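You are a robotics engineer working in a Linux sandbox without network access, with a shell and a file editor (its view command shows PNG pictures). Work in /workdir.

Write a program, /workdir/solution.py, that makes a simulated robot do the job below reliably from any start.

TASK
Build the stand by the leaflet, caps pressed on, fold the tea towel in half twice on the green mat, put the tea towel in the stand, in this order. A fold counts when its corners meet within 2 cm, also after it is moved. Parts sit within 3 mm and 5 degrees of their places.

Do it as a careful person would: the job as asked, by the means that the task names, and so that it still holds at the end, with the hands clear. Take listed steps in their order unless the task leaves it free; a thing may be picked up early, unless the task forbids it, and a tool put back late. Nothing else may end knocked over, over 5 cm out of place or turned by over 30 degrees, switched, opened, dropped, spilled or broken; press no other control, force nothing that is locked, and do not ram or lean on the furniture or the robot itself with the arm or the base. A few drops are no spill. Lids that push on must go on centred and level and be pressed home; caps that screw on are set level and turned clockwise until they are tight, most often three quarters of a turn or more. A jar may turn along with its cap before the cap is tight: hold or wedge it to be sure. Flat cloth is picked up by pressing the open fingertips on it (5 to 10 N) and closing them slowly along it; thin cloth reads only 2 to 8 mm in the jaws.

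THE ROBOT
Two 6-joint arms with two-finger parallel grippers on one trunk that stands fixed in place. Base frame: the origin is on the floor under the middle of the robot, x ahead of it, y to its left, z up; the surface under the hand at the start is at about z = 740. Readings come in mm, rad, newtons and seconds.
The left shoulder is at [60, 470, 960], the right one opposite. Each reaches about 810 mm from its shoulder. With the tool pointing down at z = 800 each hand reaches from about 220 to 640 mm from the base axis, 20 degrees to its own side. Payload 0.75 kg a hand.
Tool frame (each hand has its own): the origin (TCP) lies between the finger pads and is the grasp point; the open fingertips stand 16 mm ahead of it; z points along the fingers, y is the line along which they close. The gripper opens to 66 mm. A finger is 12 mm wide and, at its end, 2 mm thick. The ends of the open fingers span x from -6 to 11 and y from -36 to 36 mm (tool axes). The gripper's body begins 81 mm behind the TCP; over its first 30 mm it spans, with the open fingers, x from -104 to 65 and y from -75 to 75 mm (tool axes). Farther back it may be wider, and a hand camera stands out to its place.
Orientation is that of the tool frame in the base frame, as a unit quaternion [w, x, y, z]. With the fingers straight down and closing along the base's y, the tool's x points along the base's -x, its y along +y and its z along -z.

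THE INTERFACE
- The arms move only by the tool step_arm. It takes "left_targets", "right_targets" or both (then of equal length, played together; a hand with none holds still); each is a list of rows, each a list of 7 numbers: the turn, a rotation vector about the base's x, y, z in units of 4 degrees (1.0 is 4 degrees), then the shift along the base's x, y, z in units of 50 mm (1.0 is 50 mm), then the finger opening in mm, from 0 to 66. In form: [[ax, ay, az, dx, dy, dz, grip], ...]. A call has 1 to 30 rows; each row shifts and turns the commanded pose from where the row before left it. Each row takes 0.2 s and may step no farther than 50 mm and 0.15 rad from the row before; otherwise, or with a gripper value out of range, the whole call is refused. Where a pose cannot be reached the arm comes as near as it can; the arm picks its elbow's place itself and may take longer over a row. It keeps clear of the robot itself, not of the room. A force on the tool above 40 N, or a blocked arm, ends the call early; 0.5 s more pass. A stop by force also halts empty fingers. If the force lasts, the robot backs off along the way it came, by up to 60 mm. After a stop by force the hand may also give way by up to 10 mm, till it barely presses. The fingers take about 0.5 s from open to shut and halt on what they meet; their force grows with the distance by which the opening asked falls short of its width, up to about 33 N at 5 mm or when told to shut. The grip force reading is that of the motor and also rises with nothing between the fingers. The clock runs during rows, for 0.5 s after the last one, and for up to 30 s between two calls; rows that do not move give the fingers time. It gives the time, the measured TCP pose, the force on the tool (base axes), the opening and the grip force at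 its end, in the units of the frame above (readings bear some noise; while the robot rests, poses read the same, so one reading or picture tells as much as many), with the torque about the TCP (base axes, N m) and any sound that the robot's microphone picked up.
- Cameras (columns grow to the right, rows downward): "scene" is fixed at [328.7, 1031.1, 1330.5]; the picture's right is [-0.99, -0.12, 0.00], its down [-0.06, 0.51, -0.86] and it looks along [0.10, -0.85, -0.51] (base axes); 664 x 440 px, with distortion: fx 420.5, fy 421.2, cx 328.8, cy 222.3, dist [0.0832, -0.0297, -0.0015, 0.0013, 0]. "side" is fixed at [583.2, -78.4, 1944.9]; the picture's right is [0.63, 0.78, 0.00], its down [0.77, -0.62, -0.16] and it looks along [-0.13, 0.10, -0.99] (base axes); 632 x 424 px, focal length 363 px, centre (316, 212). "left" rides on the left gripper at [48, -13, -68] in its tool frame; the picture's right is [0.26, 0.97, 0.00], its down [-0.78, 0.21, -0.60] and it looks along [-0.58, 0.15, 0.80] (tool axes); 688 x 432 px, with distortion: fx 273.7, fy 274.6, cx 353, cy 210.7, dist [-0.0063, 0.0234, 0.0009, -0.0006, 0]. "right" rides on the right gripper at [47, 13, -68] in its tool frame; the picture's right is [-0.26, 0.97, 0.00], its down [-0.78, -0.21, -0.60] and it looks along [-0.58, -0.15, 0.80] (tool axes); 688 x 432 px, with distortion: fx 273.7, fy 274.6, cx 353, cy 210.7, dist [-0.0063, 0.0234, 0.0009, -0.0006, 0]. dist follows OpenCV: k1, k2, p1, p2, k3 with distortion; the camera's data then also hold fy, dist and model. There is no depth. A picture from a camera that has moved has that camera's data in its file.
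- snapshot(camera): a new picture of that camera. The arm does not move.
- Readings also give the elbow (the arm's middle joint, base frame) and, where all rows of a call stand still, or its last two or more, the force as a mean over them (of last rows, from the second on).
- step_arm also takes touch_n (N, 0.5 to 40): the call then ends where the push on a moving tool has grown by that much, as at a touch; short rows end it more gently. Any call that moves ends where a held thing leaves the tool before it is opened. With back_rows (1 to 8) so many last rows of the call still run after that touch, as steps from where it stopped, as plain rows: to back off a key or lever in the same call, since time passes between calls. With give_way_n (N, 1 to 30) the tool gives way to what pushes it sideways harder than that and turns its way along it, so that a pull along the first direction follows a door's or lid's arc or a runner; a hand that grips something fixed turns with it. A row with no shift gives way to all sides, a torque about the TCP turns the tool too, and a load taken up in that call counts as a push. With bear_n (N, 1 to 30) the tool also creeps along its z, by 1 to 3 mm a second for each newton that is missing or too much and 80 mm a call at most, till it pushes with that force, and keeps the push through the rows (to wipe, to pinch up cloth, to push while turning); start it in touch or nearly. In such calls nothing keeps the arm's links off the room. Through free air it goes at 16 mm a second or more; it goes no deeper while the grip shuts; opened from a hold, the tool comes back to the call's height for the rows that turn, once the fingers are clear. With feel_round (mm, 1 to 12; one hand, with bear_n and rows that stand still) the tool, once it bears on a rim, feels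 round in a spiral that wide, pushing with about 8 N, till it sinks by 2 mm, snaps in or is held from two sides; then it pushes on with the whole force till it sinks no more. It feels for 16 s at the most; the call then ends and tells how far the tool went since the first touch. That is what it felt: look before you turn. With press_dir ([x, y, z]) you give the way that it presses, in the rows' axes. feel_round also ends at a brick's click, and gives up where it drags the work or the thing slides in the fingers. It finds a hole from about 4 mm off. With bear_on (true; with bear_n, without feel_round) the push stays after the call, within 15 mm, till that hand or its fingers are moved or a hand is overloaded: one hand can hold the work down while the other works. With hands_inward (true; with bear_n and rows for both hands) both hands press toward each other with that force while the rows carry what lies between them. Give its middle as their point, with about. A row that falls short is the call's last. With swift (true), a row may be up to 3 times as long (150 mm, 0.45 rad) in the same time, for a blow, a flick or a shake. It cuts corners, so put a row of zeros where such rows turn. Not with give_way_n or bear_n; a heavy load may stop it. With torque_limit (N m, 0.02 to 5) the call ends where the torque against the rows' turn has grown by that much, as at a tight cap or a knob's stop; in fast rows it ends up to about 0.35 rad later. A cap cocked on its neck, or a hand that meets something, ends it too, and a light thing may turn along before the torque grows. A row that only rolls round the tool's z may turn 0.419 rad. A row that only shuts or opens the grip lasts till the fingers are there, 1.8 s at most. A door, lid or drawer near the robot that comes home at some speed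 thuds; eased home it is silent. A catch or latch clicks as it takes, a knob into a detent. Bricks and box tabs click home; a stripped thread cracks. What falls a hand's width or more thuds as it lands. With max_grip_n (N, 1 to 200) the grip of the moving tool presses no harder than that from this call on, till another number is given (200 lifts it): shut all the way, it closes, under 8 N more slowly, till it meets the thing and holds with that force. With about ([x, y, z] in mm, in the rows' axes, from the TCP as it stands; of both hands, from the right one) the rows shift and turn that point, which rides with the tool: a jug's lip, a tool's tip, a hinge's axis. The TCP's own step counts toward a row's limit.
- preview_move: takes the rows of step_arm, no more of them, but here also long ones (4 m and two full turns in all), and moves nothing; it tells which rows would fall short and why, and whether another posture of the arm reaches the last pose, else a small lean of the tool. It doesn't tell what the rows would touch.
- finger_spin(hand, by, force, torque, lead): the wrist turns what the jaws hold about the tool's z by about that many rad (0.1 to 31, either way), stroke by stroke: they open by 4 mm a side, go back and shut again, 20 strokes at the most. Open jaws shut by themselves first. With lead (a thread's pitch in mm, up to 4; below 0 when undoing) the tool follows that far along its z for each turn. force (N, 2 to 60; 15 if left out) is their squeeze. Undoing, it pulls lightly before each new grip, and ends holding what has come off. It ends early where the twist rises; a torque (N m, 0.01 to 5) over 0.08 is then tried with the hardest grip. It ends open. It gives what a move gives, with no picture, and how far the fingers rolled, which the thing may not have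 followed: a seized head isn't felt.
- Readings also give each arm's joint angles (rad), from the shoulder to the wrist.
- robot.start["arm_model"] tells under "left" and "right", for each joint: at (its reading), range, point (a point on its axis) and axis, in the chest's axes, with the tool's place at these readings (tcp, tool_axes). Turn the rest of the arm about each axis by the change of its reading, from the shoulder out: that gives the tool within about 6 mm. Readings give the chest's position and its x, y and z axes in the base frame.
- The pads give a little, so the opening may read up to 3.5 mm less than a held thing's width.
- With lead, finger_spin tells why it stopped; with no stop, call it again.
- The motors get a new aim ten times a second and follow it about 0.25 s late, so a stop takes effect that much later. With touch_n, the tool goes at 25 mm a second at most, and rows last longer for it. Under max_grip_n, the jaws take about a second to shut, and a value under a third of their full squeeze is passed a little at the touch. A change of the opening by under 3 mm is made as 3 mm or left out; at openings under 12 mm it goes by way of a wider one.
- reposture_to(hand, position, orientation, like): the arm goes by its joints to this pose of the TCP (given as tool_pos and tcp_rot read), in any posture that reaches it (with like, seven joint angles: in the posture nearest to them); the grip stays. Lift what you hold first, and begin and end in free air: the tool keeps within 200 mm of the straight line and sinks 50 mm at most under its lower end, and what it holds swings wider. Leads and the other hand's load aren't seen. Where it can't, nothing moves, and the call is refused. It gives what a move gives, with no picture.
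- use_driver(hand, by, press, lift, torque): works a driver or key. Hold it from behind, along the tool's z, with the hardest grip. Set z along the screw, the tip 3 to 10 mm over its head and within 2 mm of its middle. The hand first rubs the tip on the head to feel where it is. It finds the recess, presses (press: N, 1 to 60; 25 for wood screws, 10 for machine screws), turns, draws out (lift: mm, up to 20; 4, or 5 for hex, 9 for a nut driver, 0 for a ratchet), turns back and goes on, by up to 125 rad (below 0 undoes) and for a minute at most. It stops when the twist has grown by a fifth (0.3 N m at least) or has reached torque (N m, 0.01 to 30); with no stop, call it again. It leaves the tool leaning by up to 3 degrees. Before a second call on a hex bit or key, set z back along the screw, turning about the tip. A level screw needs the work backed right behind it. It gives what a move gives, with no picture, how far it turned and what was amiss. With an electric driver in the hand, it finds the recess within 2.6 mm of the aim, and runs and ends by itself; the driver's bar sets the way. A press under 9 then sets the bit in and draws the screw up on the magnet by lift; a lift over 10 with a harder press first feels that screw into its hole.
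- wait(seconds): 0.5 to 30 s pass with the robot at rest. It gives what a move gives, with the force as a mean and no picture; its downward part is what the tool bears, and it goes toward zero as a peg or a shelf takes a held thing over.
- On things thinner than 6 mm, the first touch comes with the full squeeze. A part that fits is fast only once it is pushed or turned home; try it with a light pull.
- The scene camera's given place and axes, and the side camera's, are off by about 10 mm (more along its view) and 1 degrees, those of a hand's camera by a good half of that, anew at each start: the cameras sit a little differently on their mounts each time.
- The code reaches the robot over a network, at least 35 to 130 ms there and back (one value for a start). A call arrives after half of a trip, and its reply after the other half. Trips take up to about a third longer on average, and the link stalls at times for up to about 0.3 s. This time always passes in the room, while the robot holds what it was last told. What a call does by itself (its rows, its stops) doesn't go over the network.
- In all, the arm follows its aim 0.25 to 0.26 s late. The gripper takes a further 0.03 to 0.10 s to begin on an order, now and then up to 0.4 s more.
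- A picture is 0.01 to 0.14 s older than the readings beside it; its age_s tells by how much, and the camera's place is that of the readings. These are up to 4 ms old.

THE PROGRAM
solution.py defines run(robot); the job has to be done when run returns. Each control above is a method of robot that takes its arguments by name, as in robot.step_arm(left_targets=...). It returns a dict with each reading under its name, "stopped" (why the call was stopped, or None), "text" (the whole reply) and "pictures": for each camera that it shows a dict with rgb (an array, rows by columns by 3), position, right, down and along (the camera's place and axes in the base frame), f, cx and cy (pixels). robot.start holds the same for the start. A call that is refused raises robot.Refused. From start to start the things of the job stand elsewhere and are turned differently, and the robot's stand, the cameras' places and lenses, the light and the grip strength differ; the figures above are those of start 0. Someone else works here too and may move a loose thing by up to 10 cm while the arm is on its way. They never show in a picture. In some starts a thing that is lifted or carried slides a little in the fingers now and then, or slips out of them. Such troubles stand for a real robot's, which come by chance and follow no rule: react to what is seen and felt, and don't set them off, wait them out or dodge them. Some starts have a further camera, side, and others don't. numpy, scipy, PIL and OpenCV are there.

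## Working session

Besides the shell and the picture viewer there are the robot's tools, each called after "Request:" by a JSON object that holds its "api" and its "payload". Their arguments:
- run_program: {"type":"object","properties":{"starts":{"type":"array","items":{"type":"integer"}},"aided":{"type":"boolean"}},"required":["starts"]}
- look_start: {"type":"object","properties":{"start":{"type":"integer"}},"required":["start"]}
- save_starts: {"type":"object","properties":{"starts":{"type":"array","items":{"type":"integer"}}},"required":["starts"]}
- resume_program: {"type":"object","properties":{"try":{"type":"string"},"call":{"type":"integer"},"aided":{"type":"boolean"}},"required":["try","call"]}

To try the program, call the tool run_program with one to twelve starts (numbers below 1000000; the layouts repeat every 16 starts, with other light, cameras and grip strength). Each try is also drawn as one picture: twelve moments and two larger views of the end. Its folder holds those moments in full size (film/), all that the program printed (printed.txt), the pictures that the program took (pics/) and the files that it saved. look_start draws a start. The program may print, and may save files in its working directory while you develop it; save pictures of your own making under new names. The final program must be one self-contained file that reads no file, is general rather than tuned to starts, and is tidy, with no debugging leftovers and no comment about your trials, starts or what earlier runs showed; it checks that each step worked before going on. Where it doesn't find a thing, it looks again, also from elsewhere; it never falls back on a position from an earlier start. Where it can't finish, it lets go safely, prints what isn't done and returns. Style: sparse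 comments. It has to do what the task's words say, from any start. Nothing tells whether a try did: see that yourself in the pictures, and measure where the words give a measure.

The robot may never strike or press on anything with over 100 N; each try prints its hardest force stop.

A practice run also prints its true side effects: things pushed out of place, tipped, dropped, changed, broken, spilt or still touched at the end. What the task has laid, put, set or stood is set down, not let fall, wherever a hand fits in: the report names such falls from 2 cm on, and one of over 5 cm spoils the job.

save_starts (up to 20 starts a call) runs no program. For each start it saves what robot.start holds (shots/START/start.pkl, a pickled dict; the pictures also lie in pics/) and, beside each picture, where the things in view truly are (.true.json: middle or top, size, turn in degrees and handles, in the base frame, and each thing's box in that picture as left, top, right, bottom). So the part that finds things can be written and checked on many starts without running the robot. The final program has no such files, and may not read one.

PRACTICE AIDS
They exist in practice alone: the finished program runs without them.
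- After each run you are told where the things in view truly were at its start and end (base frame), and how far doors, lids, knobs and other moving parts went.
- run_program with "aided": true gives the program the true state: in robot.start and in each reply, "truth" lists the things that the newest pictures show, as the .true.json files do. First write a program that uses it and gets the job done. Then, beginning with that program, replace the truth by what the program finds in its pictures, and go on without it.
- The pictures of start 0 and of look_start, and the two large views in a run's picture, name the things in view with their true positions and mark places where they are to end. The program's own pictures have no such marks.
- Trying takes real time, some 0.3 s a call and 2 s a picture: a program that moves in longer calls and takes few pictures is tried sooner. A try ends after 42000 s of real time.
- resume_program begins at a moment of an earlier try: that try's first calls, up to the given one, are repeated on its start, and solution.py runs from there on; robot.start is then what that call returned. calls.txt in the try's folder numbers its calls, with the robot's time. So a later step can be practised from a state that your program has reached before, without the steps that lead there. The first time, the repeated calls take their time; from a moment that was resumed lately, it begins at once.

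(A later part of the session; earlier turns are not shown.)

View /workdir/view/a.png

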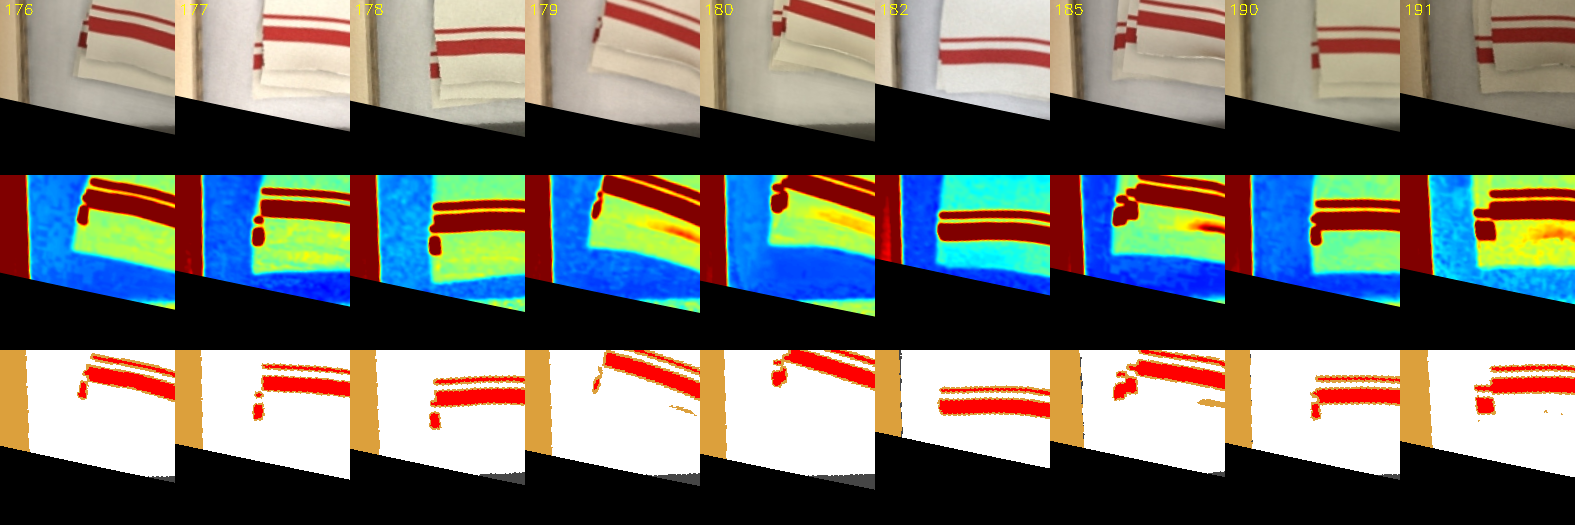

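```bash
cd /workdir && cp src/h_towel.py dev/h_towel_133.py && python3 - <<'E'
exec(open('dev/ed.py').read())
between('src/e_find.py',"def find_towel_in(","    def corner(self, guess",'''class ClothView:
    """Tells cloth from what it lies on in some pictures. Poses of cloth are level."""

    level, region = CLOTH, ((150, -480), (780, 460))

    def __init__(self, shots, mat):
        self.shots, self.mat = shots, mat

    def merits(self, chart):
        colours = chart.colours(self.shots, self.level)
        cloth = np.isin(colours, (PALE, RED)) | on_mat(chart, self.mat, 6) & np.isin(colours, (WOOD, DARK))
        return np.select([cloth, colours == UNSEEN], [1, 0], -1).astype(np.float32)

    def whole(self, half, ahead=0.0):
        """The rectangle of cloth with these half sizes, x pointing roughly ahead, and how well it fits."""
        chart = Chart(*self.region, 3.0)
        pose, share = best_rectangle(chart, self.merits(chart), *half, 24, 2.0)
        return raised(pose if pose[:3, 0] @ toward(ahead) > 0 else pose @ HALF_TURN, self.level), share

''')
open('src/e_find.py','a').write('''

class StandView(ClothView):
    """Cloth in the stand, whose floor is pale too, but greyer."""

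    level = BASE + 1.0

    def __init__(self, shots, mat, stand):
        super().__init__(shots, mat)
        self.region = stand[:2, 3] - 210, stand[:2, 3] + 210
        for shot in shots:
            red, _, blue = (cv2.GaussianBlur(channel, (0, 0), 1) for channel in shot.tinted())
            floor = shot.cover([list(itertools.product((-118, 0, 118), (-88, 88), [0]))], stand) > 0
            warmth, pale = red / blue, shot.colours == PALE
            grey = warmth < np.percentile(np.r_[warmth[pale & floor], 1], (10, 80)).mean()
            shot.colours[pale & grey | ~floor & np.isin(shot.colours, (WOOD, DARK))] = GREEN
''')
E
sed -n 275,312p src/e_find.py | head -8; grep -n "def best_rectangle" -A22 src/e_find.py; cat dev/ed.py
cd dev && cat > t85.py <<'E'
from lib import *
import re
for r in sys.argv[1:]:
  for d in sorted(glob.glob(f'/workdir/runs/{r}*')):
    r=d.split('/')[-1]; S=shots(r,'stowed')
    if not S: continue
    st=records(r,'stand')[-1][2]; mat=frame([450,30,740]); a=bearing(st[:,0])+np.pi/2
    c=np.array([t for t in S[0].truth if t['name']=='tea towel'][0]['own_corners'],float)
    pose,share=StandView(S[:2],mat,st).whole(FOLDED,a)
    v=StandView(shots(r,'stowed')[:1],mat,st)
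    cor,sh=v.corner(pose@frame([*FOLDED,0]),1,(50,30),40)
    end,short=v.shortfall(cor)
    loc=apply(inverse(cor),c[[0,3,2,1]])
    print(r[9:],(inverse(st)@pose)[:2,3].round(),round(deg(bearing((inverse(st)@pose)[:,0]))),round(share,2),'corner',(inverse(st)@cor)[:2,3].round(),round(deg(bearing((inverse(st)@cor)[:,0]))),round(sh,2),end,short,'true s',loc[:,0].round(),'e',loc[:,1].round())
E
python3 t85.py 133 127
```

```text
    return (np.abs(apply(inverse(mat), np.stack([chart.x, chart.y, 0 * chart.x], -1))[..., :2]) < MAT - inset).all(-1)


class ClothView:
    """Tells cloth from what it lies on in some pictures. Poses of cloth are level."""

    level, region = CLOTH, ((150, -480), (780, 460))

50:def best_rectangle(chart, merits, half_x, half_y, band, step):
51-    """The level pose (height zero) of the rectangle with the most merit just inside it and the least just outside.
52-
53-    Also gives the share of its outline that the merits bear out.
54-    """
55-    reach = int((np.hypot(half_x, half_y) + band) / chart.cell)
56-    x, y = np.meshgrid(*[np.arange(-reach, reach + 1) * chart.cell] * 2)
57-    peaks = []
58-    for turn in rad(np.arange(-90, 90, step)):
59-        c, s = np.cos(turn), np.sin(turn)
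60-        out = np.maximum(np.abs(c * x + s * y) - half_x, np.abs(c * y - s * x) - half_y)
61-        mask = (-np.clip(2 * out / chart.cell, -1, 1) * (np.abs(out) < band)).astype(np.float32)
62-        merit = cv2.filter2D(merits.astype(np.float32), -1, mask, borderType=cv2.BORDER_CONSTANT) / np.abs(mask).sum()
63-        peaks.append((merit.max(), turn, chart.place(np.unravel_index(merit.argmax(), merit.shape)[::-1])))
64-    share, turn, spot = max(peaks, key=lambda peak: peak[0])
65-    return frame(at_height(spot, 0), rz(turn)), share
66-
67-
68-def find_holes(shot, chart, z):
69-    """Dark spots in wood or teal: (colour, place)."""
70-    holes, turns = [], np.arange(8) * np.pi / 4
71-    green = lookup(shot.smooth[..., 1] * shot.clear, chart.pixels(shot, z))
72-    around = np.sort([np.roll(green, (6.8 / chart.cell * toward(turn)[:2]).round().astype(int), (1, 0))
def sub(fn, *pairs):
    s=open(fn).read()
    for a,b in pairs:
        assert s.count(a)==1, (fn, a, s.count(a))
        s=s.replace(a,b)
    open(fn,'w').write(s)
def between(fn, a, b, new):
    s=open(fn).read(); i=s.index(a); j=len(s) if b is None else s.index(b,i+1)
    open(fn,'w').write(s[:i]+new+s[j:])
176 [ 23. -30.] 83 0.74 corner [-61.  54.] 80 0.8 0.0 13.5 true s [ 2. -4. -3. -7.] e [  1.  -8.   0. -16.]
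177 [ 20. -30.] 85 0.75 corner [-77.  49.] 92 0.81 -1.0 20.5 true s [  2.  -7.  -5. -10.] e [ -7. -18. -19. -31.]
178 [ 20. -26.] 92 0.85 corner [-86.  46.] 95 0.8 -1.0 16.5 true s [ 2. -9. -5. -8.] e [ -5. -14. -12. -24.]
179 [ 21. -30.] 77 0.74 corner [-59.  61.] 84 0.77 -1.0 20.5 true s [ -2.  -8.  -6. -10.] e [ -6. -20. -11. -30.]
180 [ 26. -22.] 86 0.69 corner [-56.  56.] 89 0.81 -1.0 20.5 true s [ 5.  3.  0. -8.] e [ -1.  -5. -11. -27.]
182 [ 21. -17.] 85 0.7 corner [-75.  61.] 92 0.63 18.0 16.5 true s [ -4. -11.   3.  -6.] e [-14. -28.  -9.  -6.]
185 [ 30. -19.] 85 0.83 corner [-63.  61.] 88 0.82 -1.0 17.5 true s [  2.  -3.  -6. -19.] e [-10. -13. -17. -33.]
190 [ 21. -29.] 90 0.81 corner [-79.  39.] 96 0.76 0.0 10.5 true s [ -0.  -8.  -6. -10.] e [  1. -15.   1. -12.]
191 [ 25. -19.] 90 0.72 corner [-76.  49.] 94 0.75 1.0 15.5 true s [ -2.  -6.  -6. -19.] e [ -2.  -4.  -1. -18.]
161 [15. -0.] 81 0.72 corner [-71.  87.] 81 0.59 2.0 5.5 true s [ -4.  -8. -18.  -8.] e [ -6. -19.  -4. -11.]
162 [24.  4.] 81 0.73 corner [-69.  90.] 90 0.76 -1.0 19.5 true s [ 1. -8. -5. -7.] e [ -8. -12. -17. -28.]
163 [18.  7.] 79 0.76 corner [-34. 105.] 79 0.58 29.0 7.5 true s [-20. -36. -46. -40.] e [10. 26. 21. 13.]
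164 [21.  1.] 80 0.72 corner [-69.  81.] 87 0.74 0.0 3.5 true s [  5. -12.   5.  -3.] e [-13. -17.  -3.  -7.]
166 [20.  4.] 78 0.78 corner [-67.  91.] 84 0.77 -1.0 3.5 true s [-3. -9. -2. -1.] e [-11. -30.  -3. -10.]
168 [20.  2.] 78 0.77 corner [-64.  91.] 85 0.81 0.0 7.5 true s [ 4. -7.  1.  1.] e [ 4. -0.  3. -4.]
169 [14.  6.] 80 0.81 corner [-77.  88.] 89 0.68 0.0 2.5 true s [ 1. -7. -6. -6.] e [-18. -31. -14. -15.]
172 [12. -2.] 77 0.83 corner [-31.  85.] 71 0.56 29.0 6.5 true s [ -3. -16. -12. -12.] e [23. 13. 32. 10.]
173 [21.  1.] 74 0.79 corner [-61.  96.] 80 0.6 23.0 27.5 true s [-12. -13. -24. -29.] e [  2.  -1.  -9. -11.]
```

```bash
cd /workdir && python3 - <<'E'
exec(open('dev/ed.py').read())
f='src/h_towel.py'
sub(f,("hem2=51","hem2=57"),("aim2=7","aim2=1"),
("(-28, 20, 90, 0.18), (-24, -76, 85, 0.5), (28, -100, 66, 0.8), (72, -90, 48, 1), (88, -72, 36, 1))","(-30, 20, 90, 0.18), (-30, -68, 85, 0.5), (18, -92, 66, 0.8), (62, -86, 48, 1), (78, -72, 36, 1))"),
("""            self.even_out(far @ frame([0, -half, 0], rz(-np.pi / 2)), 2)
            far, half = self.measure_end(self.left, far)
""","""            end, short = self.measure_layers(self.left, far @ frame([0, -half, 0], rz(-np.pi / 2)))
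            if short > 8:
                self.jog(self.left, end, short, P['rub'][2])
                self.measure_layers(self.left, end @ frame([18, 0, 0]))  #dev
                far, half = self.measure_end(self.left, far)
"""))
between(f,"    def match_corners(self):","    def find_folded(self):",'''    def match_corners(self):
        self.even_out(self.left)
        watch(self, self.left, apply(self.folded, [40, 85, 5]), -np.pi / 2 + 0.2, 180, 50); peek(self, 'jogged'); self.watcher = None  #dev
        self.rest(self.left)

    def measure_layers(self, arm, corner):
        """Where the layers end, next to their open corner, and how far the top one stops short of that."""
        shots = [self.look(arm, apply(corner, [-15, -10, 0]), bearing(corner[:, 0]), 190, 16, 4, 'open')]
        view = StandView(shots, self.mat, self.stand) if corner[2, 3] > BASE else self.cloth(shots)
        found, share = view.corner(corner, 1, (50, 30), 40)
        corner = frame(found[:3, 3], corner[:3, :3])
        end, short = view.shortfall(corner)
        say('OPEN', arm.name, corner[:2, 3], float(deg(bearing(corner[:, 0]))), float(share), end, 'short', float(short)); peek(self, 'jog')  #dev
        if share < 0.35 or short > 45:
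            raise Trouble('the layers of the towel do not lie on each other')
        return corner @ frame([-18, end, 0]), short

    def even_out(self, arm):
        """Brings the folded towel's top layer up to the end of those under it."""
        corner = self.folded @ frame([*FOLDED, 0])
        for attempt in range(5):
            end, short = self.measure_layers(arm, corner)
            if short < 4 + attempt:
                break
            self.jog(arm, end, short + 5, P['rub'][4])
            corner = end @ frame([18, 0, 0])

    def drag(self, arm, poses, force, speed, **options):
        """Slides the pressing hand along poses, and then on by as much as friction has held it back."""
        push = {arm: -force * UP}
        self.move_together({arm: poses}, speed, push=push, **options)
        for _ in range(2):
            short = at_height((poses[-1] - arm.pose)[:3, 3], 0)
            say('   drag', short)  #dev
            if 3 < norm(short) < 25:
                self.move_together({arm: [shifted(arm.goal, 0.8 * short)]}, 30, push=push, **options)

    def jog(self, arm, end, travel, thickness):
        """One finger stands beyond the end, along its y, as a stop, and the other rubs the top layer toward it."""
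        stop, heading = apply(end, [0, P['stop'], -1]), bearing(end[:, 0])
        widths = np.linspace(16 + travel, 16, 9)
        for pitch in rad(np.arange(0, 36, 2.5)):
            poses = [frame(stop, spin(-end[:3, 0] * thickness / (width + 2))) @ tip_pose(-width / 2 * end[:3, 1], heading, pitch)
                     for width in widths]
            if arm.margin(poses[0]) > 0.08:
                break
        self.travel(arm, raised(poses[0], 60), raised(poses[0], 20), opening=widths[0])
        self.settle(arm, within=1.5)
        self.move(arm, poses[0], speed=30)
        self.move_together({arm: poses[:1] * 3}, speed=0, push={arm: -8 * UP})
        self.drag(arm, poses[1:] + poses[-1:], 8, 0, grips={arm: widths[-1]})
        say('JOG', tips(arm) - apply(poses[-1], TIP * UP), float(deg(pitch)), arm.opening); self.shoot(arm, 'jog')  #dev
        arm.goal = arm.pose
        self.move_together({arm: [raised(arm.pose, 15), raised(arm.pose, 60)]}, speed=40, grips={arm: 30})

''')
between(f,"    def steer(self, arm, end):","    def take_closed_corner",'''    def steer(self, arm, spot, end):
        """Presses the open fingertips on a spot of the folded towel and takes it to another level pose."""
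        start = self.folded
        turn = wrap(bearing(end[:, 0]) - bearing(start[:, 0]))
        heading = arm.natural_heading(apply(start, spot)) - 0.2
        stops = [(apply(blend(start, end, share), spot), heading + 1.12 * share * turn) for share in np.linspace(0, 1, 5)]
        pitch = max(rad(10), *(least_pitch(arm, *stop) for stop in stops))
        poses = [tip_pose(*stop, pitch) for stop in stops]
        self.travel(arm, raised(poses[0], 70), raised(poses[0], 16), opening=OPEN)
        self.move(arm, poses[0], speed=30)
        self.move_together({arm: poses[:1] * 2}, speed=0, push={arm: -P['twist'] * UP})
        self.folded = end
        self.drag(arm, poses[1:], P['twist'], 60)
        arm.goal = arm.pose
        self.move(arm, raised(arm.pose, 15), leaned(arm, raised(arm.pose, 120)), speed=80)

''')
sub(f,("self.steer(arm, frame(at_height(","self.steer(arm, [-20, -35, 4], frame(at_height("),
("""        pose, share = self.cloth(shots).whole(FOLDED)
""","""        pose, share = self.cloth(shots).whole(FOLDED, bearing(self.folded[:, 0]))
"""),
("        self.folded = pose if pose[:3, 0] @ self.folded[:3, 0] > 0 else pose @ HALF_TURN\n","        self.folded = pose\n"))
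between(f,"    def tidy(self):",None,'''    def find_stowed(self):
        """Brings the pose of the towel in the stand up to date; returns its corners there, the open one first."""
        ahead = bearing(self.stand[:, 0])
        shots = [self.look(self.right, self.stand[:3, 3], ahead + turn, 330, 16, 8, 'stowed') for turn in (1.3, -0.2)]
        self.folded, share = StandView(shots, self.mat, self.stand).whole(FOLDED, ahead + np.pi / 2)
        corners = apply(inverse(self.stand) @ self.folded, [[*FOLDED * signs, 0] for signs in itertools.product((1, -1), repeat=2)])
        say('INSIDE', (inverse(self.stand) @ self.folded)[:2, 3], float(deg(bearing(self.folded[:, 0]))), float(deg(bearing((inverse(self.stand) @ self.folded)[:, 0]))), float(share), corners[:, :2].ravel().round()); peek(self, 'tidy')  #dev
        if share < 0.3:
            raise Trouble('the towel does not lie in the stand')
        return corners[:, :2]

    def slide_within(self, x, y, turn):
        spot = np.clip(apply(inverse(self.stand) @ self.folded, [-15, -25, 4]), [-40, -28, 0], [40, 28, 9])
        self.steer(self.right, apply(inverse(self.folded) @ self.stand, spot), self.stand @ frame([x, y, 1], rz(rad(turn))))

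    def match_again(self):
        """The drag shifts the layers. The fingers need room beside the open corner to even them out."""
        x, y = self.find_stowed()[0]
        if x < -84 or y > 80:
            self.slide_within(12, -16, 82)
            self.find_stowed()
        self.even_out(self.right)
        peek(self, 'rejogged')  #dev

    def tidy(self):
        """Slides the towel in the stand until it is clear of the walls."""
        for attempt in range(4):
            if (np.abs(self.find_stowed()) < np.array([116, 85]) + 5 * attempt).all():
                self.rest(self.right)
                return
            self.slide_within(1, -2, 90)
        raise Trouble('the towel does not lie clear of the walls')
''')
sub('src/i_run.py',("""('putting the towel in the stand', self.stow), ('laying it flat there', self.tidy)]""",
"""('putting the towel in the stand', self.stow), ('matching the corners again', self.match_again),
                        ('laying the towel flat', self.tidy)]"""))
E
sed -i 's/steps\[14:-2\]/steps[14:-3]/' dev/e51.py
cd dev; ./lg.sh "TROUBLE|STOP|SOUND|SLATS|PECK|SEAT|SLID|BUILT" 133_start181 | tail -14 | cut -c1-220;  ./lg.sh "TROUBLE|STOP|SOUND|SLATS|PECK|SEAT|SLID|BUILT|HELD" 133_start183 | cut -c1-220 | sed -n 14,70p
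```

```text
SEAT [-1.53 -1.55] [ 2.2 -1.4  2.2] [ 0.34 -0.63 -1.54]
BUILT 4 1.0 0.79 call 355
PECK long slat 0 [ 2.71 -3.93] -1.64 [-0.51 -0.08 -0.51 -0.27] [-1.99  1.   -2.01 -0.7 ] [-1.8  0.7  0.9]
PECK long slat 0 [ -4.64 -13.59] -1.25 [-0.51 -0.08 -0.51 -0.27] [-1.73  0.57 -1.75 -0.9 ] [-2.6  0.   0.5]
SEAT [ 1.22 -0.52] [0.7 0.3 0.3] [-0.33  0.08  0.35]
BUILT 5 0.87 0.85 call 407
SLATS s(497,362,746)0.94 s(715,330,738)0.88 [526.05 196.32 757.   697.79 186.88 757.  ]
TROUBLE 418 no long slat was found | add pass_slat
SLATS s(714,331,742)0.82 s(497,362,746)0.74 [528.5  198.92 757.   696.73 183.36 757.  ]
TROUBLE 450 no long slat was found | add pass_slat
SLATS s(714,331,742)0.82 s(497,362,746)0.74 [531.73 200.39 757.   697.05 183.31 757.  ]
TROUBLE 483 no long slat was found | add pass_slat
SLATS s(714,331,742)0.84 s(497,361,747)0.72 [531.69 200.38 757.   696.9  183.7  757.  ]
TROUBLE 516 no long slat was found | add pass_slat
HELD [-4.91  0.5  18.67] 0.34 [-0.85 -0.01] 0.9411619
PECK long slat 0 [ 2.25 -2.54] -2.05 [-0.68 -1.55 -0.7   0.16] [ 0.08 -1.94  0.06  0.21] [0.7 1.2 0.7]
PECK long slat 0 [  1.91 -18.82] 1.59 [-0.68 -1.55 -0.7   0.16] [-0.69 -0.1  -0.69 -0.63] [2.2 0.8 0.7]
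HELD [-0.41  0.57 20.  ] 0.28 [-0.3  0. ] 0.9652824
PECK long slat 1 [-0.54 -2.51] -2.15 [0.03 0.63 0.03 0.92] [0.33 2.24 0.32 0.32] [-0.5  0.1  1.9]
PECK long slat 1 [-7.23 -4.52] -3.2 [0.03 0.63 0.03 0.92] [ 0.34  1.75  0.34 -0.18] [0.2 0.5 0.2]
SEAT [ 0.38 -0.06] [-0.9  0.6  5.6] [-0.31  1.05  0.16]
BUILT 1 1.0 0.67 call 391
TROUBLE 403 the left hand missed a long slat | add pass_slat take
SLATS s(492,349,747)0.96 l(306,306,747)0.96 s(449,349,747)0.96 l(407,308,747)0.95 s(535,349,746)0.93 s(740,321,737)0.92 l(423,-516,746)0.52 [505.28 180.24 757.   678.88 155.08 757.  ]
HELD [-0.8   0.55 20.24] 0.22 [ 0.25 -0.  ] 0.9541888
PECK long slat 0 [-6.4   0.54] -1.53 [ 0.51 -0.05  0.51  0.71] [-0.42 -0.77 -0.39  2.7 ] [-1.6  0.2  0.9]
PECK long slat 0 [-12.17  -3.65] -1.07 [ 0.51 -0.05  0.51  0.71] [-0.79 -0.37 -0.77  2.52] [0.  0.1 0.7]
SEAT [-1.14  0.26] [-0.9 -1.   4.2] [ 0.61 -1.08 -0.44]
BUILT 2 1.0 0.73 call 482
HELD [-2.43  0.49 17.97] 0.09 [-0.54 -0.  ] 0.74625295
PECK short slat 0 [-8.8 -6.2] -0.55 [ 0.17 -0.01 -0.97 -0.01] [0.38 0.6  0.5  0.6 ] [1.6 0.4 0.3]
SEAT [-0.71 -1.23] [-0.7  0.2  2.7] [ 0.07  0.5  -0.97]
BUILT 3 1.0 0.67 call 529
HELD [-2.33 -0.21 18.18] -0.2 [-0.29  0.  ] 0.82190603
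PECK short slat 0 [-7.06 -5.73] -0.33 [-0.37 -0.18  0.35 -0.17] [0.55 0.6  1.43 0.61] [ 0.6 -0.3  0.6]
SEAT [2.42 3.01] [ 1.   0.2 14.5] [0.69 0.96 2.72]
BUILT 4 1.0 0.52 call 574
HELD [ 0.03  0.56 18.09] 0.44 [-0.19 -0.  ] 0.95126015
PECK long slat 0 [ 7.81 -3.17] -0.16 [-0.72 -0.17 -0.72 -0.09] [ 0.46  0.12  0.46 -1.35] [ 0.4 -0.1  0.5]
PECK long slat 0 [ -6.01 -15.38] -0.51 [-0.72 -0.17 -0.72 -0.09] [ 0.61  1.43  0.59 -1.24] [1.  0.2 2.1]
SEAT [3.57 3.69] [ 2.3 -0.9 11.3] [0.18 0.09 3.63]
BUILT 5 1.0 0.72 call 625
TROUBLE 630 a long slat is not where it was | add pass_slat measure
SLATS s(535,349,747)0.91 s(740,321,738)0.90 l(423,-516,746)0.53 [ 504.65  180.34  757.    678.96  155.47  757.    894.28 -114.08  757.  ]
TROUBLE 668 a long slat is not where it was | add pass_slat measure
SLATS s(535,349,746)0.93 s(740,321,737)0.91 l(423,-516,746)0.52 [504.72 179.93 757.   679.01 155.19 757.  ]
TROUBLE 706 a long slat is not where it was | add pass_slat measure
SLATS s(535,349,746)0.91 s(740,320,737)0.91 l(423,-516,746)0.53 [504.91 179.91 757.   679.14 155.15 757.  ]
TROUBLE 744 a long slat is not where it was | add pass_slat measure
```

```bash
cd /workdir/dev; ./lg.sh "TROUBLE|STOP|SOUND|SLATS|TAKE|BAR" 133_start181 | sed -n 1,22p | cut -c1-200;  ./lg.sh "TROUBLE|STOP|SOUND|SLATS|PECK|SEAT|SLID|BUILT|HELD|STAND" 133_start183 | cut -c1-200 | sed -n 1,20p; python3 t69.py "long slat" 133_start181 133_start183 | cut -c1-200 | head -40
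```

```text
== 133_start181
BAR price board [ 500.94 -482.8   752.48] 82.22 0.38 1
BAR price board [ 499.41 -482.85  752.29] 83.6 0.88 1
TAKE right price board 6.8 [ 0.44 -1.25 46.08] [-0.  0.]
SLATS s(497,362,746)0.95 s(540,363,746)0.94 s(583,364,745)0.91 s(715,330,738)0.87 l(326,318,748)0.76 [525.89 196.49 757.   696.79 187.14 757.  ]
BAR long slat [327.72 318.39 747.85] 91.32 0.78 1
TAKE left long slat 9.9 [-0.82  1.43 17.15] [-0.  0.]
TROUBLE 150 the left hand missed a long slat | add pass_slat take
SLATS s(714,331,742)0.83 s(584,364,745)0.81 l(370,319,749)0.81 s(543,365,742)0.81 s(497,362,746)0.75 l(414,320,746)0.72 l(457,321,747)0.60 [531.07 199.87 757.   696.82 183.48 757.  ]
BAR long slat [370.78 319.73 747.84] 91.31 0.99 2
TAKE left long slat 16.7 [ 0.2   2.37 18.72] [-0.  0.]
BAR long slat [322.77 -32.45 739.1 ] 89.64 0.99 1
TAKE right long slat 16.7 [-1.7  -0.27 17.64] [-0.  0.]
BAR long slat [413.43 320.74 747.66] 91.34 0.98 1
TAKE left long slat 16.7 [ 0.54  1.4  18.35] [-0.  0.]
BAR long slat [322.46 -32.87 739.07] -90.02 0.99 1
TAKE right long slat 16.7 [-0.79 -0.41 20.15] [-0.  0.]
BAR short slat [540.66 364.27 747.2 ] 91.35 0.97 1
TAKE left short slat 16.7 [ 0.58  3.45 18.5 ] [-0.  0.]
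BAR short slat [321.42 -32.72 738.89] 89.9 0.97 1
TAKE right short slat 16.7 [-1.39 -0.99 19.43] [-0.  0.]
BAR short slat [583.79 365.46 746.84] 91.33 0.96 1
== 133_start183
STAND [ 442.   -461.48  750.47] 19.95 0.750607 moved [ 1.    0.1  -0.21] [-0.03 -0.07 -0.27]
SLATS l(321,308,748)0.99 l(278,308,749)0.99 l(364,308,747)0.99 l(406,309,747)0.99 s(491,349,747)0.96 s(448,349,748)0.96 s(534,349,747)0.95 s(740,321,737)0.93 [679.77 158.91 757.   503.14 176.18 757.  
HELD [-1.17  0.41 20.21] 0.33 [ 0.45 -0.  ] 0.78353316
PECK long slat 0 [ 0.53 -0.2 ] -2.73 [-0.37 -0.71 -0.37  0.1 ] [-1.17 -1.76 -1.16  0.74] [ 1.2 -0.2  2.2]
STAND [ 441.91 -461.51  751.13] 19.93 0.7400499 moved [ 0.38 -0.03  0.62] [ 0.01 -0.1  -0.13]
HELD [-1.34  0.51 19.65] 0.22 [ 0.28 -0.  ] 0.8637831
PECK long slat 1 [-0.96  1.05] -2.32 [ 0.12  0.6   0.13 -0.17] [-1.03  0.89 -1.02  2.82] [-0.4  0.2  0. ]
STAND [ 441.79 -461.74  750.82] 19.87 0.7183398 moved [ 0.24 -0.34 -0.3 ] [ 0.   -0.07 -0.18]
HELD [-5.8   0.48 19.06] 0.28 [0.82 0.  ] 0.84230065
   SOUND 232 heard: thud
   STOP stopped in row 8 (right hand): the held thing left the tool; the commanded pose is now the measured one []
TROUBLE 233 a move was stopped: stopped in row 8 (right hand): the held thing left the tool; the commanded pose is now the measured one | add mount travel move move_together
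SLATS l(363,307,747)0.97 l(406,308,747)0.96 l(321,307,747)0.96 s(491,349,747)0.95 s(449,349,747)0.94 s(740,321,737)0.92 s(535,349,746)0.92 l(426,-515,746)0.53 [ 504.67  180.45  757.    679.63  155.1  
HELD [-1.31  0.44 18.85] 0.32 [-0.4 -0. ] 0.85755384
SLID
STAND [ 441.76 -461.36  751.49] 19.84 0.6497435 moved [0.49 0.14 0.61] [ 0.04 -0.14 -0.13]
HELD [-4.91  0.5  18.67] 0.34 [-0.85 -0.01] 0.9411619
PECK long slat 0 [ 2.25 -2.54] -2.05 [-0.68 -1.55 -0.7   0.16] [ 0.08 -1.94  0.06  0.21] [0.7 1.2 0.7]
PECK long slat 0 [  1.91 -18.82] 1.59 [-0.68 -1.55 -0.7   0.16] [-0.69 -0.1  -0.69 -0.63] [2.2 0.8 0.7]
s/133_start181 [(4,([338,315,754],-89)),(4,([380,316,754],-89)),(4,([423,316,754],-89)),(4,([466,317,754],-89)),(6,([338,315,754],-89)),(6,([380,316,754],-89)),(6,([423,316,754],-89)),(6,([466,317,754
s/133_start183 [(4,([282,308,754],-89)),(4,([325,309,754],-89)),(4,([368,309,754],-89)),(4,([411,310,754],-89)),(6,([282,308,754],-89)),(6,([325,309,754],-89)),(6,([368,309,754],-89)),(6,([411,310,754
```

```bash
cd /workdir/dev; ./lg.sh "TROUBLE|STOP|SOUND|CAP|STUB|PROUD|touch|press" 133_start184 | tail -48 | head -24 | cut -c1-170; ./lg.sh "SOUND|CAPSUNK|CAPPED|PROUD" 133 | cut -c1-100 | grep -v "^==" | awk '{printf "%s ;", $0} /CAPPED/{print ""}' | sed 's/stopped in row.*bears[^;]*/SANK/; s/  */ /g' | cut -c1-170; sed -n 1,50p ../src/e_find.py; sed -n 68,170p ../src/e_find.py
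```

```text
== 133_start184
   press 6 [ 0.88 -0.27 -0.  ] [ 0.01 -0.08 -0.05] [-2.7 -0.6 10.3]
   press 10 [ 0.89 -0.24 -0.07] [-0.05 -0.18 -0.04] [ 0.4  0.5 15.6]
CAP [492.6  267.14 761.05] [0. 0. 1.] 0.94
CAP [288.01  -2.45 748.3 ] [0. 0. 1.] 0.94
STUB [0.5 0.5 0. ] 0.91 in hand [0.76 0.37 0.04] 0.98
   touch [0.76 0.18 1.28] [0.4 0.  1.1]
   SOUND 713 heard: snap
   STOP stopped in row 3 (right hand): it sank and bears again, or is held from two sides; the commanded pose is now the measured one []
CAPSUNK 3.7 [  2.32  -0.14 -12.36] 21.6 stopped in row 3 (right hand): it sank and bears again, or is held from two sides; the commanded pose is now the measured one
CAP [ 349.26 -531.44  798.85] [0. 0. 1.] 0.85
CAPPED [ 3.09  0.38 -5.72] 0.85
TROUBLE 742 the stand was not found | add_cap measure_stand
CAP [ 348.75 -531.79  800.35] [0. 0. 1.] 0.86
CAPPED [ 2.38 -0.08 -4.28] 0.86
   press 5 [-1.93  0.02 -1.61] [0.1  0.39 0.27] [-0.8 -0.3  7.7]
   press 8 [-1.8  -0.06 -0.08] [-0.01  0.4   0.27] [-2.2 -0.6 16.9]
   press 12 [-1.8  -0.15 -0.1 ] [-0.01  0.4   0.16] [-2.3 -0.1 20.8]
   press 16 [-1.67 -0.22  0.03] [-0.13  0.29  0.17] [-2.1 -0.2 22. ]
   press 20 [-1.67 -0.32 -0.1 ] [-0.13  0.29  0.17] [-4.2  0.3 26.7]
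   press 25 [-1.67 -0.42 -0.  ] [-0.13  0.29  0.17] [-1.9  0.1 37.1]
   press 30 [-1.54 -0.39  0.13] [-0.25  0.18  0.17] [-2.5 -0.4 38.1]
PROUD 0.89
TROUBLE 766 a cap is not home | add_cap
 SOUND 743 heard: snap ; STOP SANK;CAPPED [ 1.5 0.92 -1.32] 0.88 ;
CAPSUNK 17.8 [ 1.13 1.16 -9.65] 21.7 None ;CAPPED [ 0.67 1.38 -0.23] 0.85 ;
 SOUND 819 heard: snap ;PROUD 2.01 ; STOP SANK;CAPPED [ 0.79 0.53 -1.44] 0.85 ;
 SOUND 678 heard: snap ; STOP SANK;CAPPED [ 1.63 0.63 -0.93] 0.84 ;
CAPSUNK 17.8 [ 1.29 -0.54 -8.97] 22.4 None ;CAPPED [ 1.88 -0.12 0.97] 0.83 ;
 SOUND 744 heard: snap ;PROUD -0.51 ;CAPSUNK 17.2 [-1.49 1.57 -1.58] 20.9 None ; STOP SANK;CAPPED [ 0.29 1.36 -2.71] 0.82 ;
 SOUND 819 heard: snap ;PROUD 0.83 ;CAPSUNK 13.9 [ 0.84 -11.07 -10.73] 20.2 None ;CAPPED [ 0.75 -10.38 -0.31] 0.84 ;
 SOUND 622 heard: snap ;PROUD 0.15 ; STOP SANK;CAPPED [ 1.2 0.43 -0.35] 0.84 ;
 SOUND 688 heard: snap ;PROUD 1.31 ; STOP SANK;CAPPED [ 1.54 1.36 -3.21] 0.86 ;
 STOP SANK;CAPPED [ 0.58 2.65 -3.67] 0.85 ;
 SOUND 670 heard: snap ;PROUD -0.4 ; STOP SANK;CAPPED [ 0.3 -0.15 -1.47] 0.9 ;
 SOUND 867 heard: snap ;PROUD -0.65 ; SOUND 965 heard: snap ; STOP SANK;CAPPED [ 0.05 0.63 -1. ] 0.86 ;
 SOUND 232 heard: thud ; STOP SANK;CAPPED [ 3.09 0.38 -5.72] 0.85 ;
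CAPPED [ 2.38 -0.08 -4.28] 0.86 ;
PROUD 0.89 ;CAPPED [ 2.78 0. -4.58] 0.85 ;
PROUD 0.81 ;CAPPED [ 3.58 0.11 -7.58] 0.84 ;
PROUD 0.56 ; STOP SANK;CAPPED [0.16 0.59 0.02] 0.84 ;
 SOUND 699 heard: snap ;PROUD 1.39 ;CAPSUNK 17.8 [ 1.15 -0.26 -9.82] 21.3 None ;CAPPED [-1. -0.86 1.49] 0.87 ;
 SOUND 761 heard: snap ;PROUD 2.73 ; STOP SANK;CAPPED [ 0.33 0.75 -0.43] 0.88 ;
CAPSUNK 17.8 [ 2.7 0.88 -11.37] 21.0 None ;CAPPED [-0.46 0.27 1.81] 0.86 ;
 SOUND 750 heard: snap ;PROUD 2.36 ; STOP SANK;CAPPED [ 0.56 -0.08 0.36] 0.86 ;
CAPSUNK 17.8 [ 1.54 0.75 -9.63] 22.6 None ;CAPPED [0.76 0.28 1.56] 0.86 ;
 SOUND 826 heard: snap ;PROUD 0.32 ; STOP stopped in row 9 (left hand): the held thing left the tool; the commanded pose is now the me ;


# ---------------------------------------------------------------- the parts and how they are found

SLAT_WIDTH, SLAT_HEIGHT, HOLE, HOLE_INSET = 18.0, 11.0, 4.85, 10.0
BASE, TRAY = TABLE + 12.0, TABLE + 9.0
DOWEL_X, DOWEL_Y, DOWEL, RED_TOP, WOOD_TOP = 130.0, 100.0, 3.95, 55.0, 67.0
CAP_HEIGHT, SIGN_TOP, SLATS_TOP = 19.0, 53.0, 44.0
MAT, TOWEL, STRIP, FOLDED = np.array([[170.0, 240.0], [140.0, 200.0], [70.0, 200.0], [70.0, 100.0]])
BAND = 35.5
HALF_TURN = frame(axes=rz(np.pi))


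class Bar:
    """A kind of slat. Its frame lies in the middle of its underside, with x along it."""

    def __init__(self, name, colour, length, sign=()):
        self.name, self.colour, self.length = name, colour, length
        self.span = length - 2 * HOLE_INSET
        self.block = np.array([[-length / 2, -SLAT_WIDTH / 2, 0], [length / 2, SLAT_WIDTH / 2, SLAT_HEIGHT]])
        self.holes = np.array([[side * self.span / 2, 0, SLAT_HEIGHT] for side in (-1, 1)])
        self.shape = Shape([self.block, *sign], rings=[(*hole, HOLE) for hole in self.holes])


LONG, SHORT = Bar('long slat', WOOD, 280.0), Bar('short slat', TEAL, 220.0)
BOARD = Bar('price board', DARK, 220.0, [[[-80, -3.8, SLAT_HEIGHT], [80, 3.8, SIGN_TOP]]])


def discs(*profile):
    return np.concatenate([ring(0, 0, z, radius, np.arange(28) * np.pi / 14)[0] for z, radius in profile])


# The cap's frame lies in its middle, with z toward its head; the stub's lies in the top of a red dowel.
CAP = [discs((-9.5, 11), (4, 11)), discs((4, 11), (6.5, 12), (8.5, 11.3), (9.5, 9.3))]
STUB = [discs((SLATS_TOP - RED_TOP, DOWEL), (-1, DOWEL), (0, DOWEL - 0.8))]


def stand_shape(screens=()):
    """The stand's frame lies in the middle of the base's top, with x toward the wooden dowels."""
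    rods = [(x, y, 0, WOOD_TOP if x > 0 else RED_TOP, DOWEL) for x in (-DOWEL_X, DOWEL_X) for y in (-DOWEL_Y, DOWEL_Y)]
    return Shape([[[-143, -113, -12], [143, 113, 0]]], rods, screens=screens)


def share_of(colour, points, shots):
    """Which share of the points has that colour, going by the pictures that see them."""
    seen = np.array([shot.colour_at(points) for shot in shots])
    return (seen == colour).sum(0).sum(-1) / np.maximum((seen > 0).sum(0).sum(-1), 1)


def best_rectangle(chart, merits, half_x, half_y, band, step):
def find_holes(shot, chart, z):
    """Dark spots in wood or teal: (colour, place)."""
    holes, turns = [], np.arange(8) * np.pi / 4
    green = lookup(shot.smooth[..., 1] * shot.clear, chart.pixels(shot, z))
    around = np.sort([np.roll(green, (6.8 / chart.cell * toward(turn)[:2]).round().astype(int), (1, 0))
                      for turn in turns], axis=0)
    depth = cv2.GaussianBlur(green, (0, 0), 2.2 / chart.cell) / (around[1:4].mean(0) + 1)
    lowest = (depth == cv2.erode(depth, np.ones((11, 11)))) & (depth < 0.9) & (around[0] > 0)
    for spot in chart.place(np.argwhere(lowest)[:, ::-1]):
        rim = shot.colour_at(ring(*spot, z, 7.0, turns)[0])
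        if shot.colour_at([[*spot, z]])[0] not in (UNSEEN, RED):
            holes += [(colour, at_height(spot, z)) for colour in (WOOD, TEAL) if (rim == colour).sum() >= 5]
    return holes


def slat_guesses(shot, bar, holes):
    """Poses in which the bar might lie, going by two of the holes, or by one and the edges that run from it."""
    eye, line = shot.camera[:3, 3], np.linspace(12, bar.span - 40, 30)[:, None]
    for first, second in itertools.combinations(holes, 2):
        scale = bar.span / norm(second - first)
        middle = eye + scale * ((first + second) / 2 - eye) - SLAT_HEIGHT * UP
        if -8 < middle[2] - TABLE < 35 and share_of(bar.colour, first + line * unit(second - first), [shot]) > 0.6:
            yield frame(middle, rz(bearing(second - first)))
    axes = np.array([rz(turn) for turn in rad(np.arange(0, 360, 0.5))])
    for spot in holes:
        lanes = [spot + line * axes[:, None, :, 0] + side * axes[:, None, :, 1] for side in (-13, -5, 5, 13)]
        shades = [lookup(shot.smooth * shot.clear[..., None], shot.project(lane)) for lane in lanes]
        seen = np.min(shades, axis=(0, 3)) > 0
        steps = [np.minimum(norm(a - b, axis=2) / (norm(a + b, axis=2) + 1), 0.08) for a, b in (shades[:2], shades[2:])]
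        filled = np.minimum(share_of(bar.colour, lanes[1], [shot]), share_of(bar.colour, lanes[2], [shot]))
        best = (filled + (seen * sum(steps)).sum(1) / (seen.sum(1) + 3)).argmax()
        for level in (TABLE, TRAY) if filled[best] > 0.7 else ():
            hole = eye + (spot - eye) * (level + SLAT_HEIGHT - eye[2]) / (spot[2] - eye[2])
            yield frame(hole + bar.span / 2 * axes[best, :, 0] - SLAT_HEIGHT * UP, axes[best])


def find_slats(shots, low, high):
    """The slats that lie flat in a region: (bar, pose, merit), best first. One end may be covered."""
    chart, found = Chart(low, high, 1.0), []
    every = {shot: find_holes(shot, chart, TRAY + 7) for shot in shots}
    marks = {shot: shot.project([spot for _, spot in holes]) for shot, holes in every.items() if holes}
    for shot, holes in every.items():
        for bar in (LONG, SHORT):
            spine, spread = np.linspace(*bar.holes, 30), np.array([2, 2, 2, 0.1, 0.5, 1])
            for guess in slat_guesses(shot, bar, [spot for colour, spot in holes if colour == bar.colour]):
                pose, support = fit(bar.shape, guess, [shot], spread)
                if support > 0.5 and len(shots) > 1:
                    pose, support = fit(bar.shape, pose, shots, spread)
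                colours = np.array([other.colour_at(apply(pose, spine)) for other in shots])
                if support > 0.5 and (colours == bar.colour).any(0).sum() > 10:
                    matched = sum(any(norm(pixels - other.project(hole), axis=1).min() < 4 for other, pixels in marks.items())
                                  for hole in apply(pose, bar.holes))
                    found.append((bar, pose, support * np.sqrt(np.mean(colours.any(0))) * (0.6 + 0.2 * matched)))
    slats = []
    for bar, pose, merit in sorted(found, key=lambda slat: -slat[2]):
        if not any(lies_along(bar, pose, other, 14 if merit > 0.7 else 24) for _, other, _ in slats):
            slats.append((bar, pose, merit))
    return slats


def lies_along(bar, pose, other, within):
    ends = apply(inverse(other) @ pose, bar.holes)
    return abs(ends[:, 1].mean()) < within and abs(ends[:, 0].mean()) < bar.span / 2 and np.ptp(ends[:, 1]) < 50


def find_board(shot, near):
    """The price board standing within reach of a pose, and its merit. Its lettering faces its own y."""
    grey = shot.smooth.max(2)
    dark = (grey < 0.42 * np.percentile(grey[shot.clear > 0], 90)) & (shot.colours == DARK)
    merits = (2.0 * cv2.morphologyEx(dark.astype(np.uint8), cv2.MORPH_CLOSE, np.ones((9, 9))) - 1) * shot.clear
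    chart = Chart(near[:2, 3] - 250, near[:2, 3] + 250, 2.0)
    level = raised(best_rectangle(chart, lookup(merits, chart.pixels(shot, near[2, 3] + 15)), 108, 14, 14, 1.0)[0], near[2, 3])
    options = []
    for across in range(-15, 16, 3):
        pose = search(BOARD.shape, level @ frame([0, across, 0]), [shot], np.array([6, 1.5, 0, 0, 0, 1.5]), 1500)
        options.append(fit(BOARD.shape, pose, [shot], np.array([2, 2, 2, 0.1, 0.3, 1])))
    pose, support = max(options, key=lambda option: (merits * shot.cover(BOARD.shape.corners, option[0])).sum())
    side = np.sign(apply(inverse(pose), shot.camera[:3, 3])[1])
    face = apply(pose, [[x, 3.8 * side, z] for x in range(-70, 70, 2) for z in range(22, 44, 2)])
    shades = lookup(grey, shot.project(face))
    lettered = np.mean(shades > 1.6 * np.percentile(shades, 25)) > 0.06
    say('   board', pose[:3, 3], support, float(np.mean(shades > 1.6 * np.percentile(shades, 25))))  #dev
    filled = merits[shot.cover(BOARD.shape.corners, pose) > 0].mean()
    return pose if lettered == (side > 0) else pose @ HALF_TURN, support * (filled > 0.6)


def squared(held):
    """The pose in the hand that the pads give a bar: midway between them and parallel to them."""
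    along, across = unit(held[:3, 0] * [1, 0, 1]), np.sign(held[1, 1]) * np.array([0, 1, 0])
    return frame(held[:3, 3] * [1, 0, 1], np.c_[along, across, np.cross(along, across)])


def pivoted(held, angle):
    pads = np.array([1.0, 0.0, 11.0])
    return frame(pads, ry(angle)) @ shifted(held, -pads)


def pivot_by_edges(shot, bar, held):
    fits = [fit(Shape([bar.block]), shot.tool @ pivoted(held, rad(angle)), [shot], np.array([0.01, 0.3, 0.01, 0.01, 5, 0.3]))
            for angle in (-6, -3, 0, 3, 6)]
    return turn_of(inverse(shot.tool) @ max(fits, key=lambda option: option[1])[0] @ inverse(held))[1]
```

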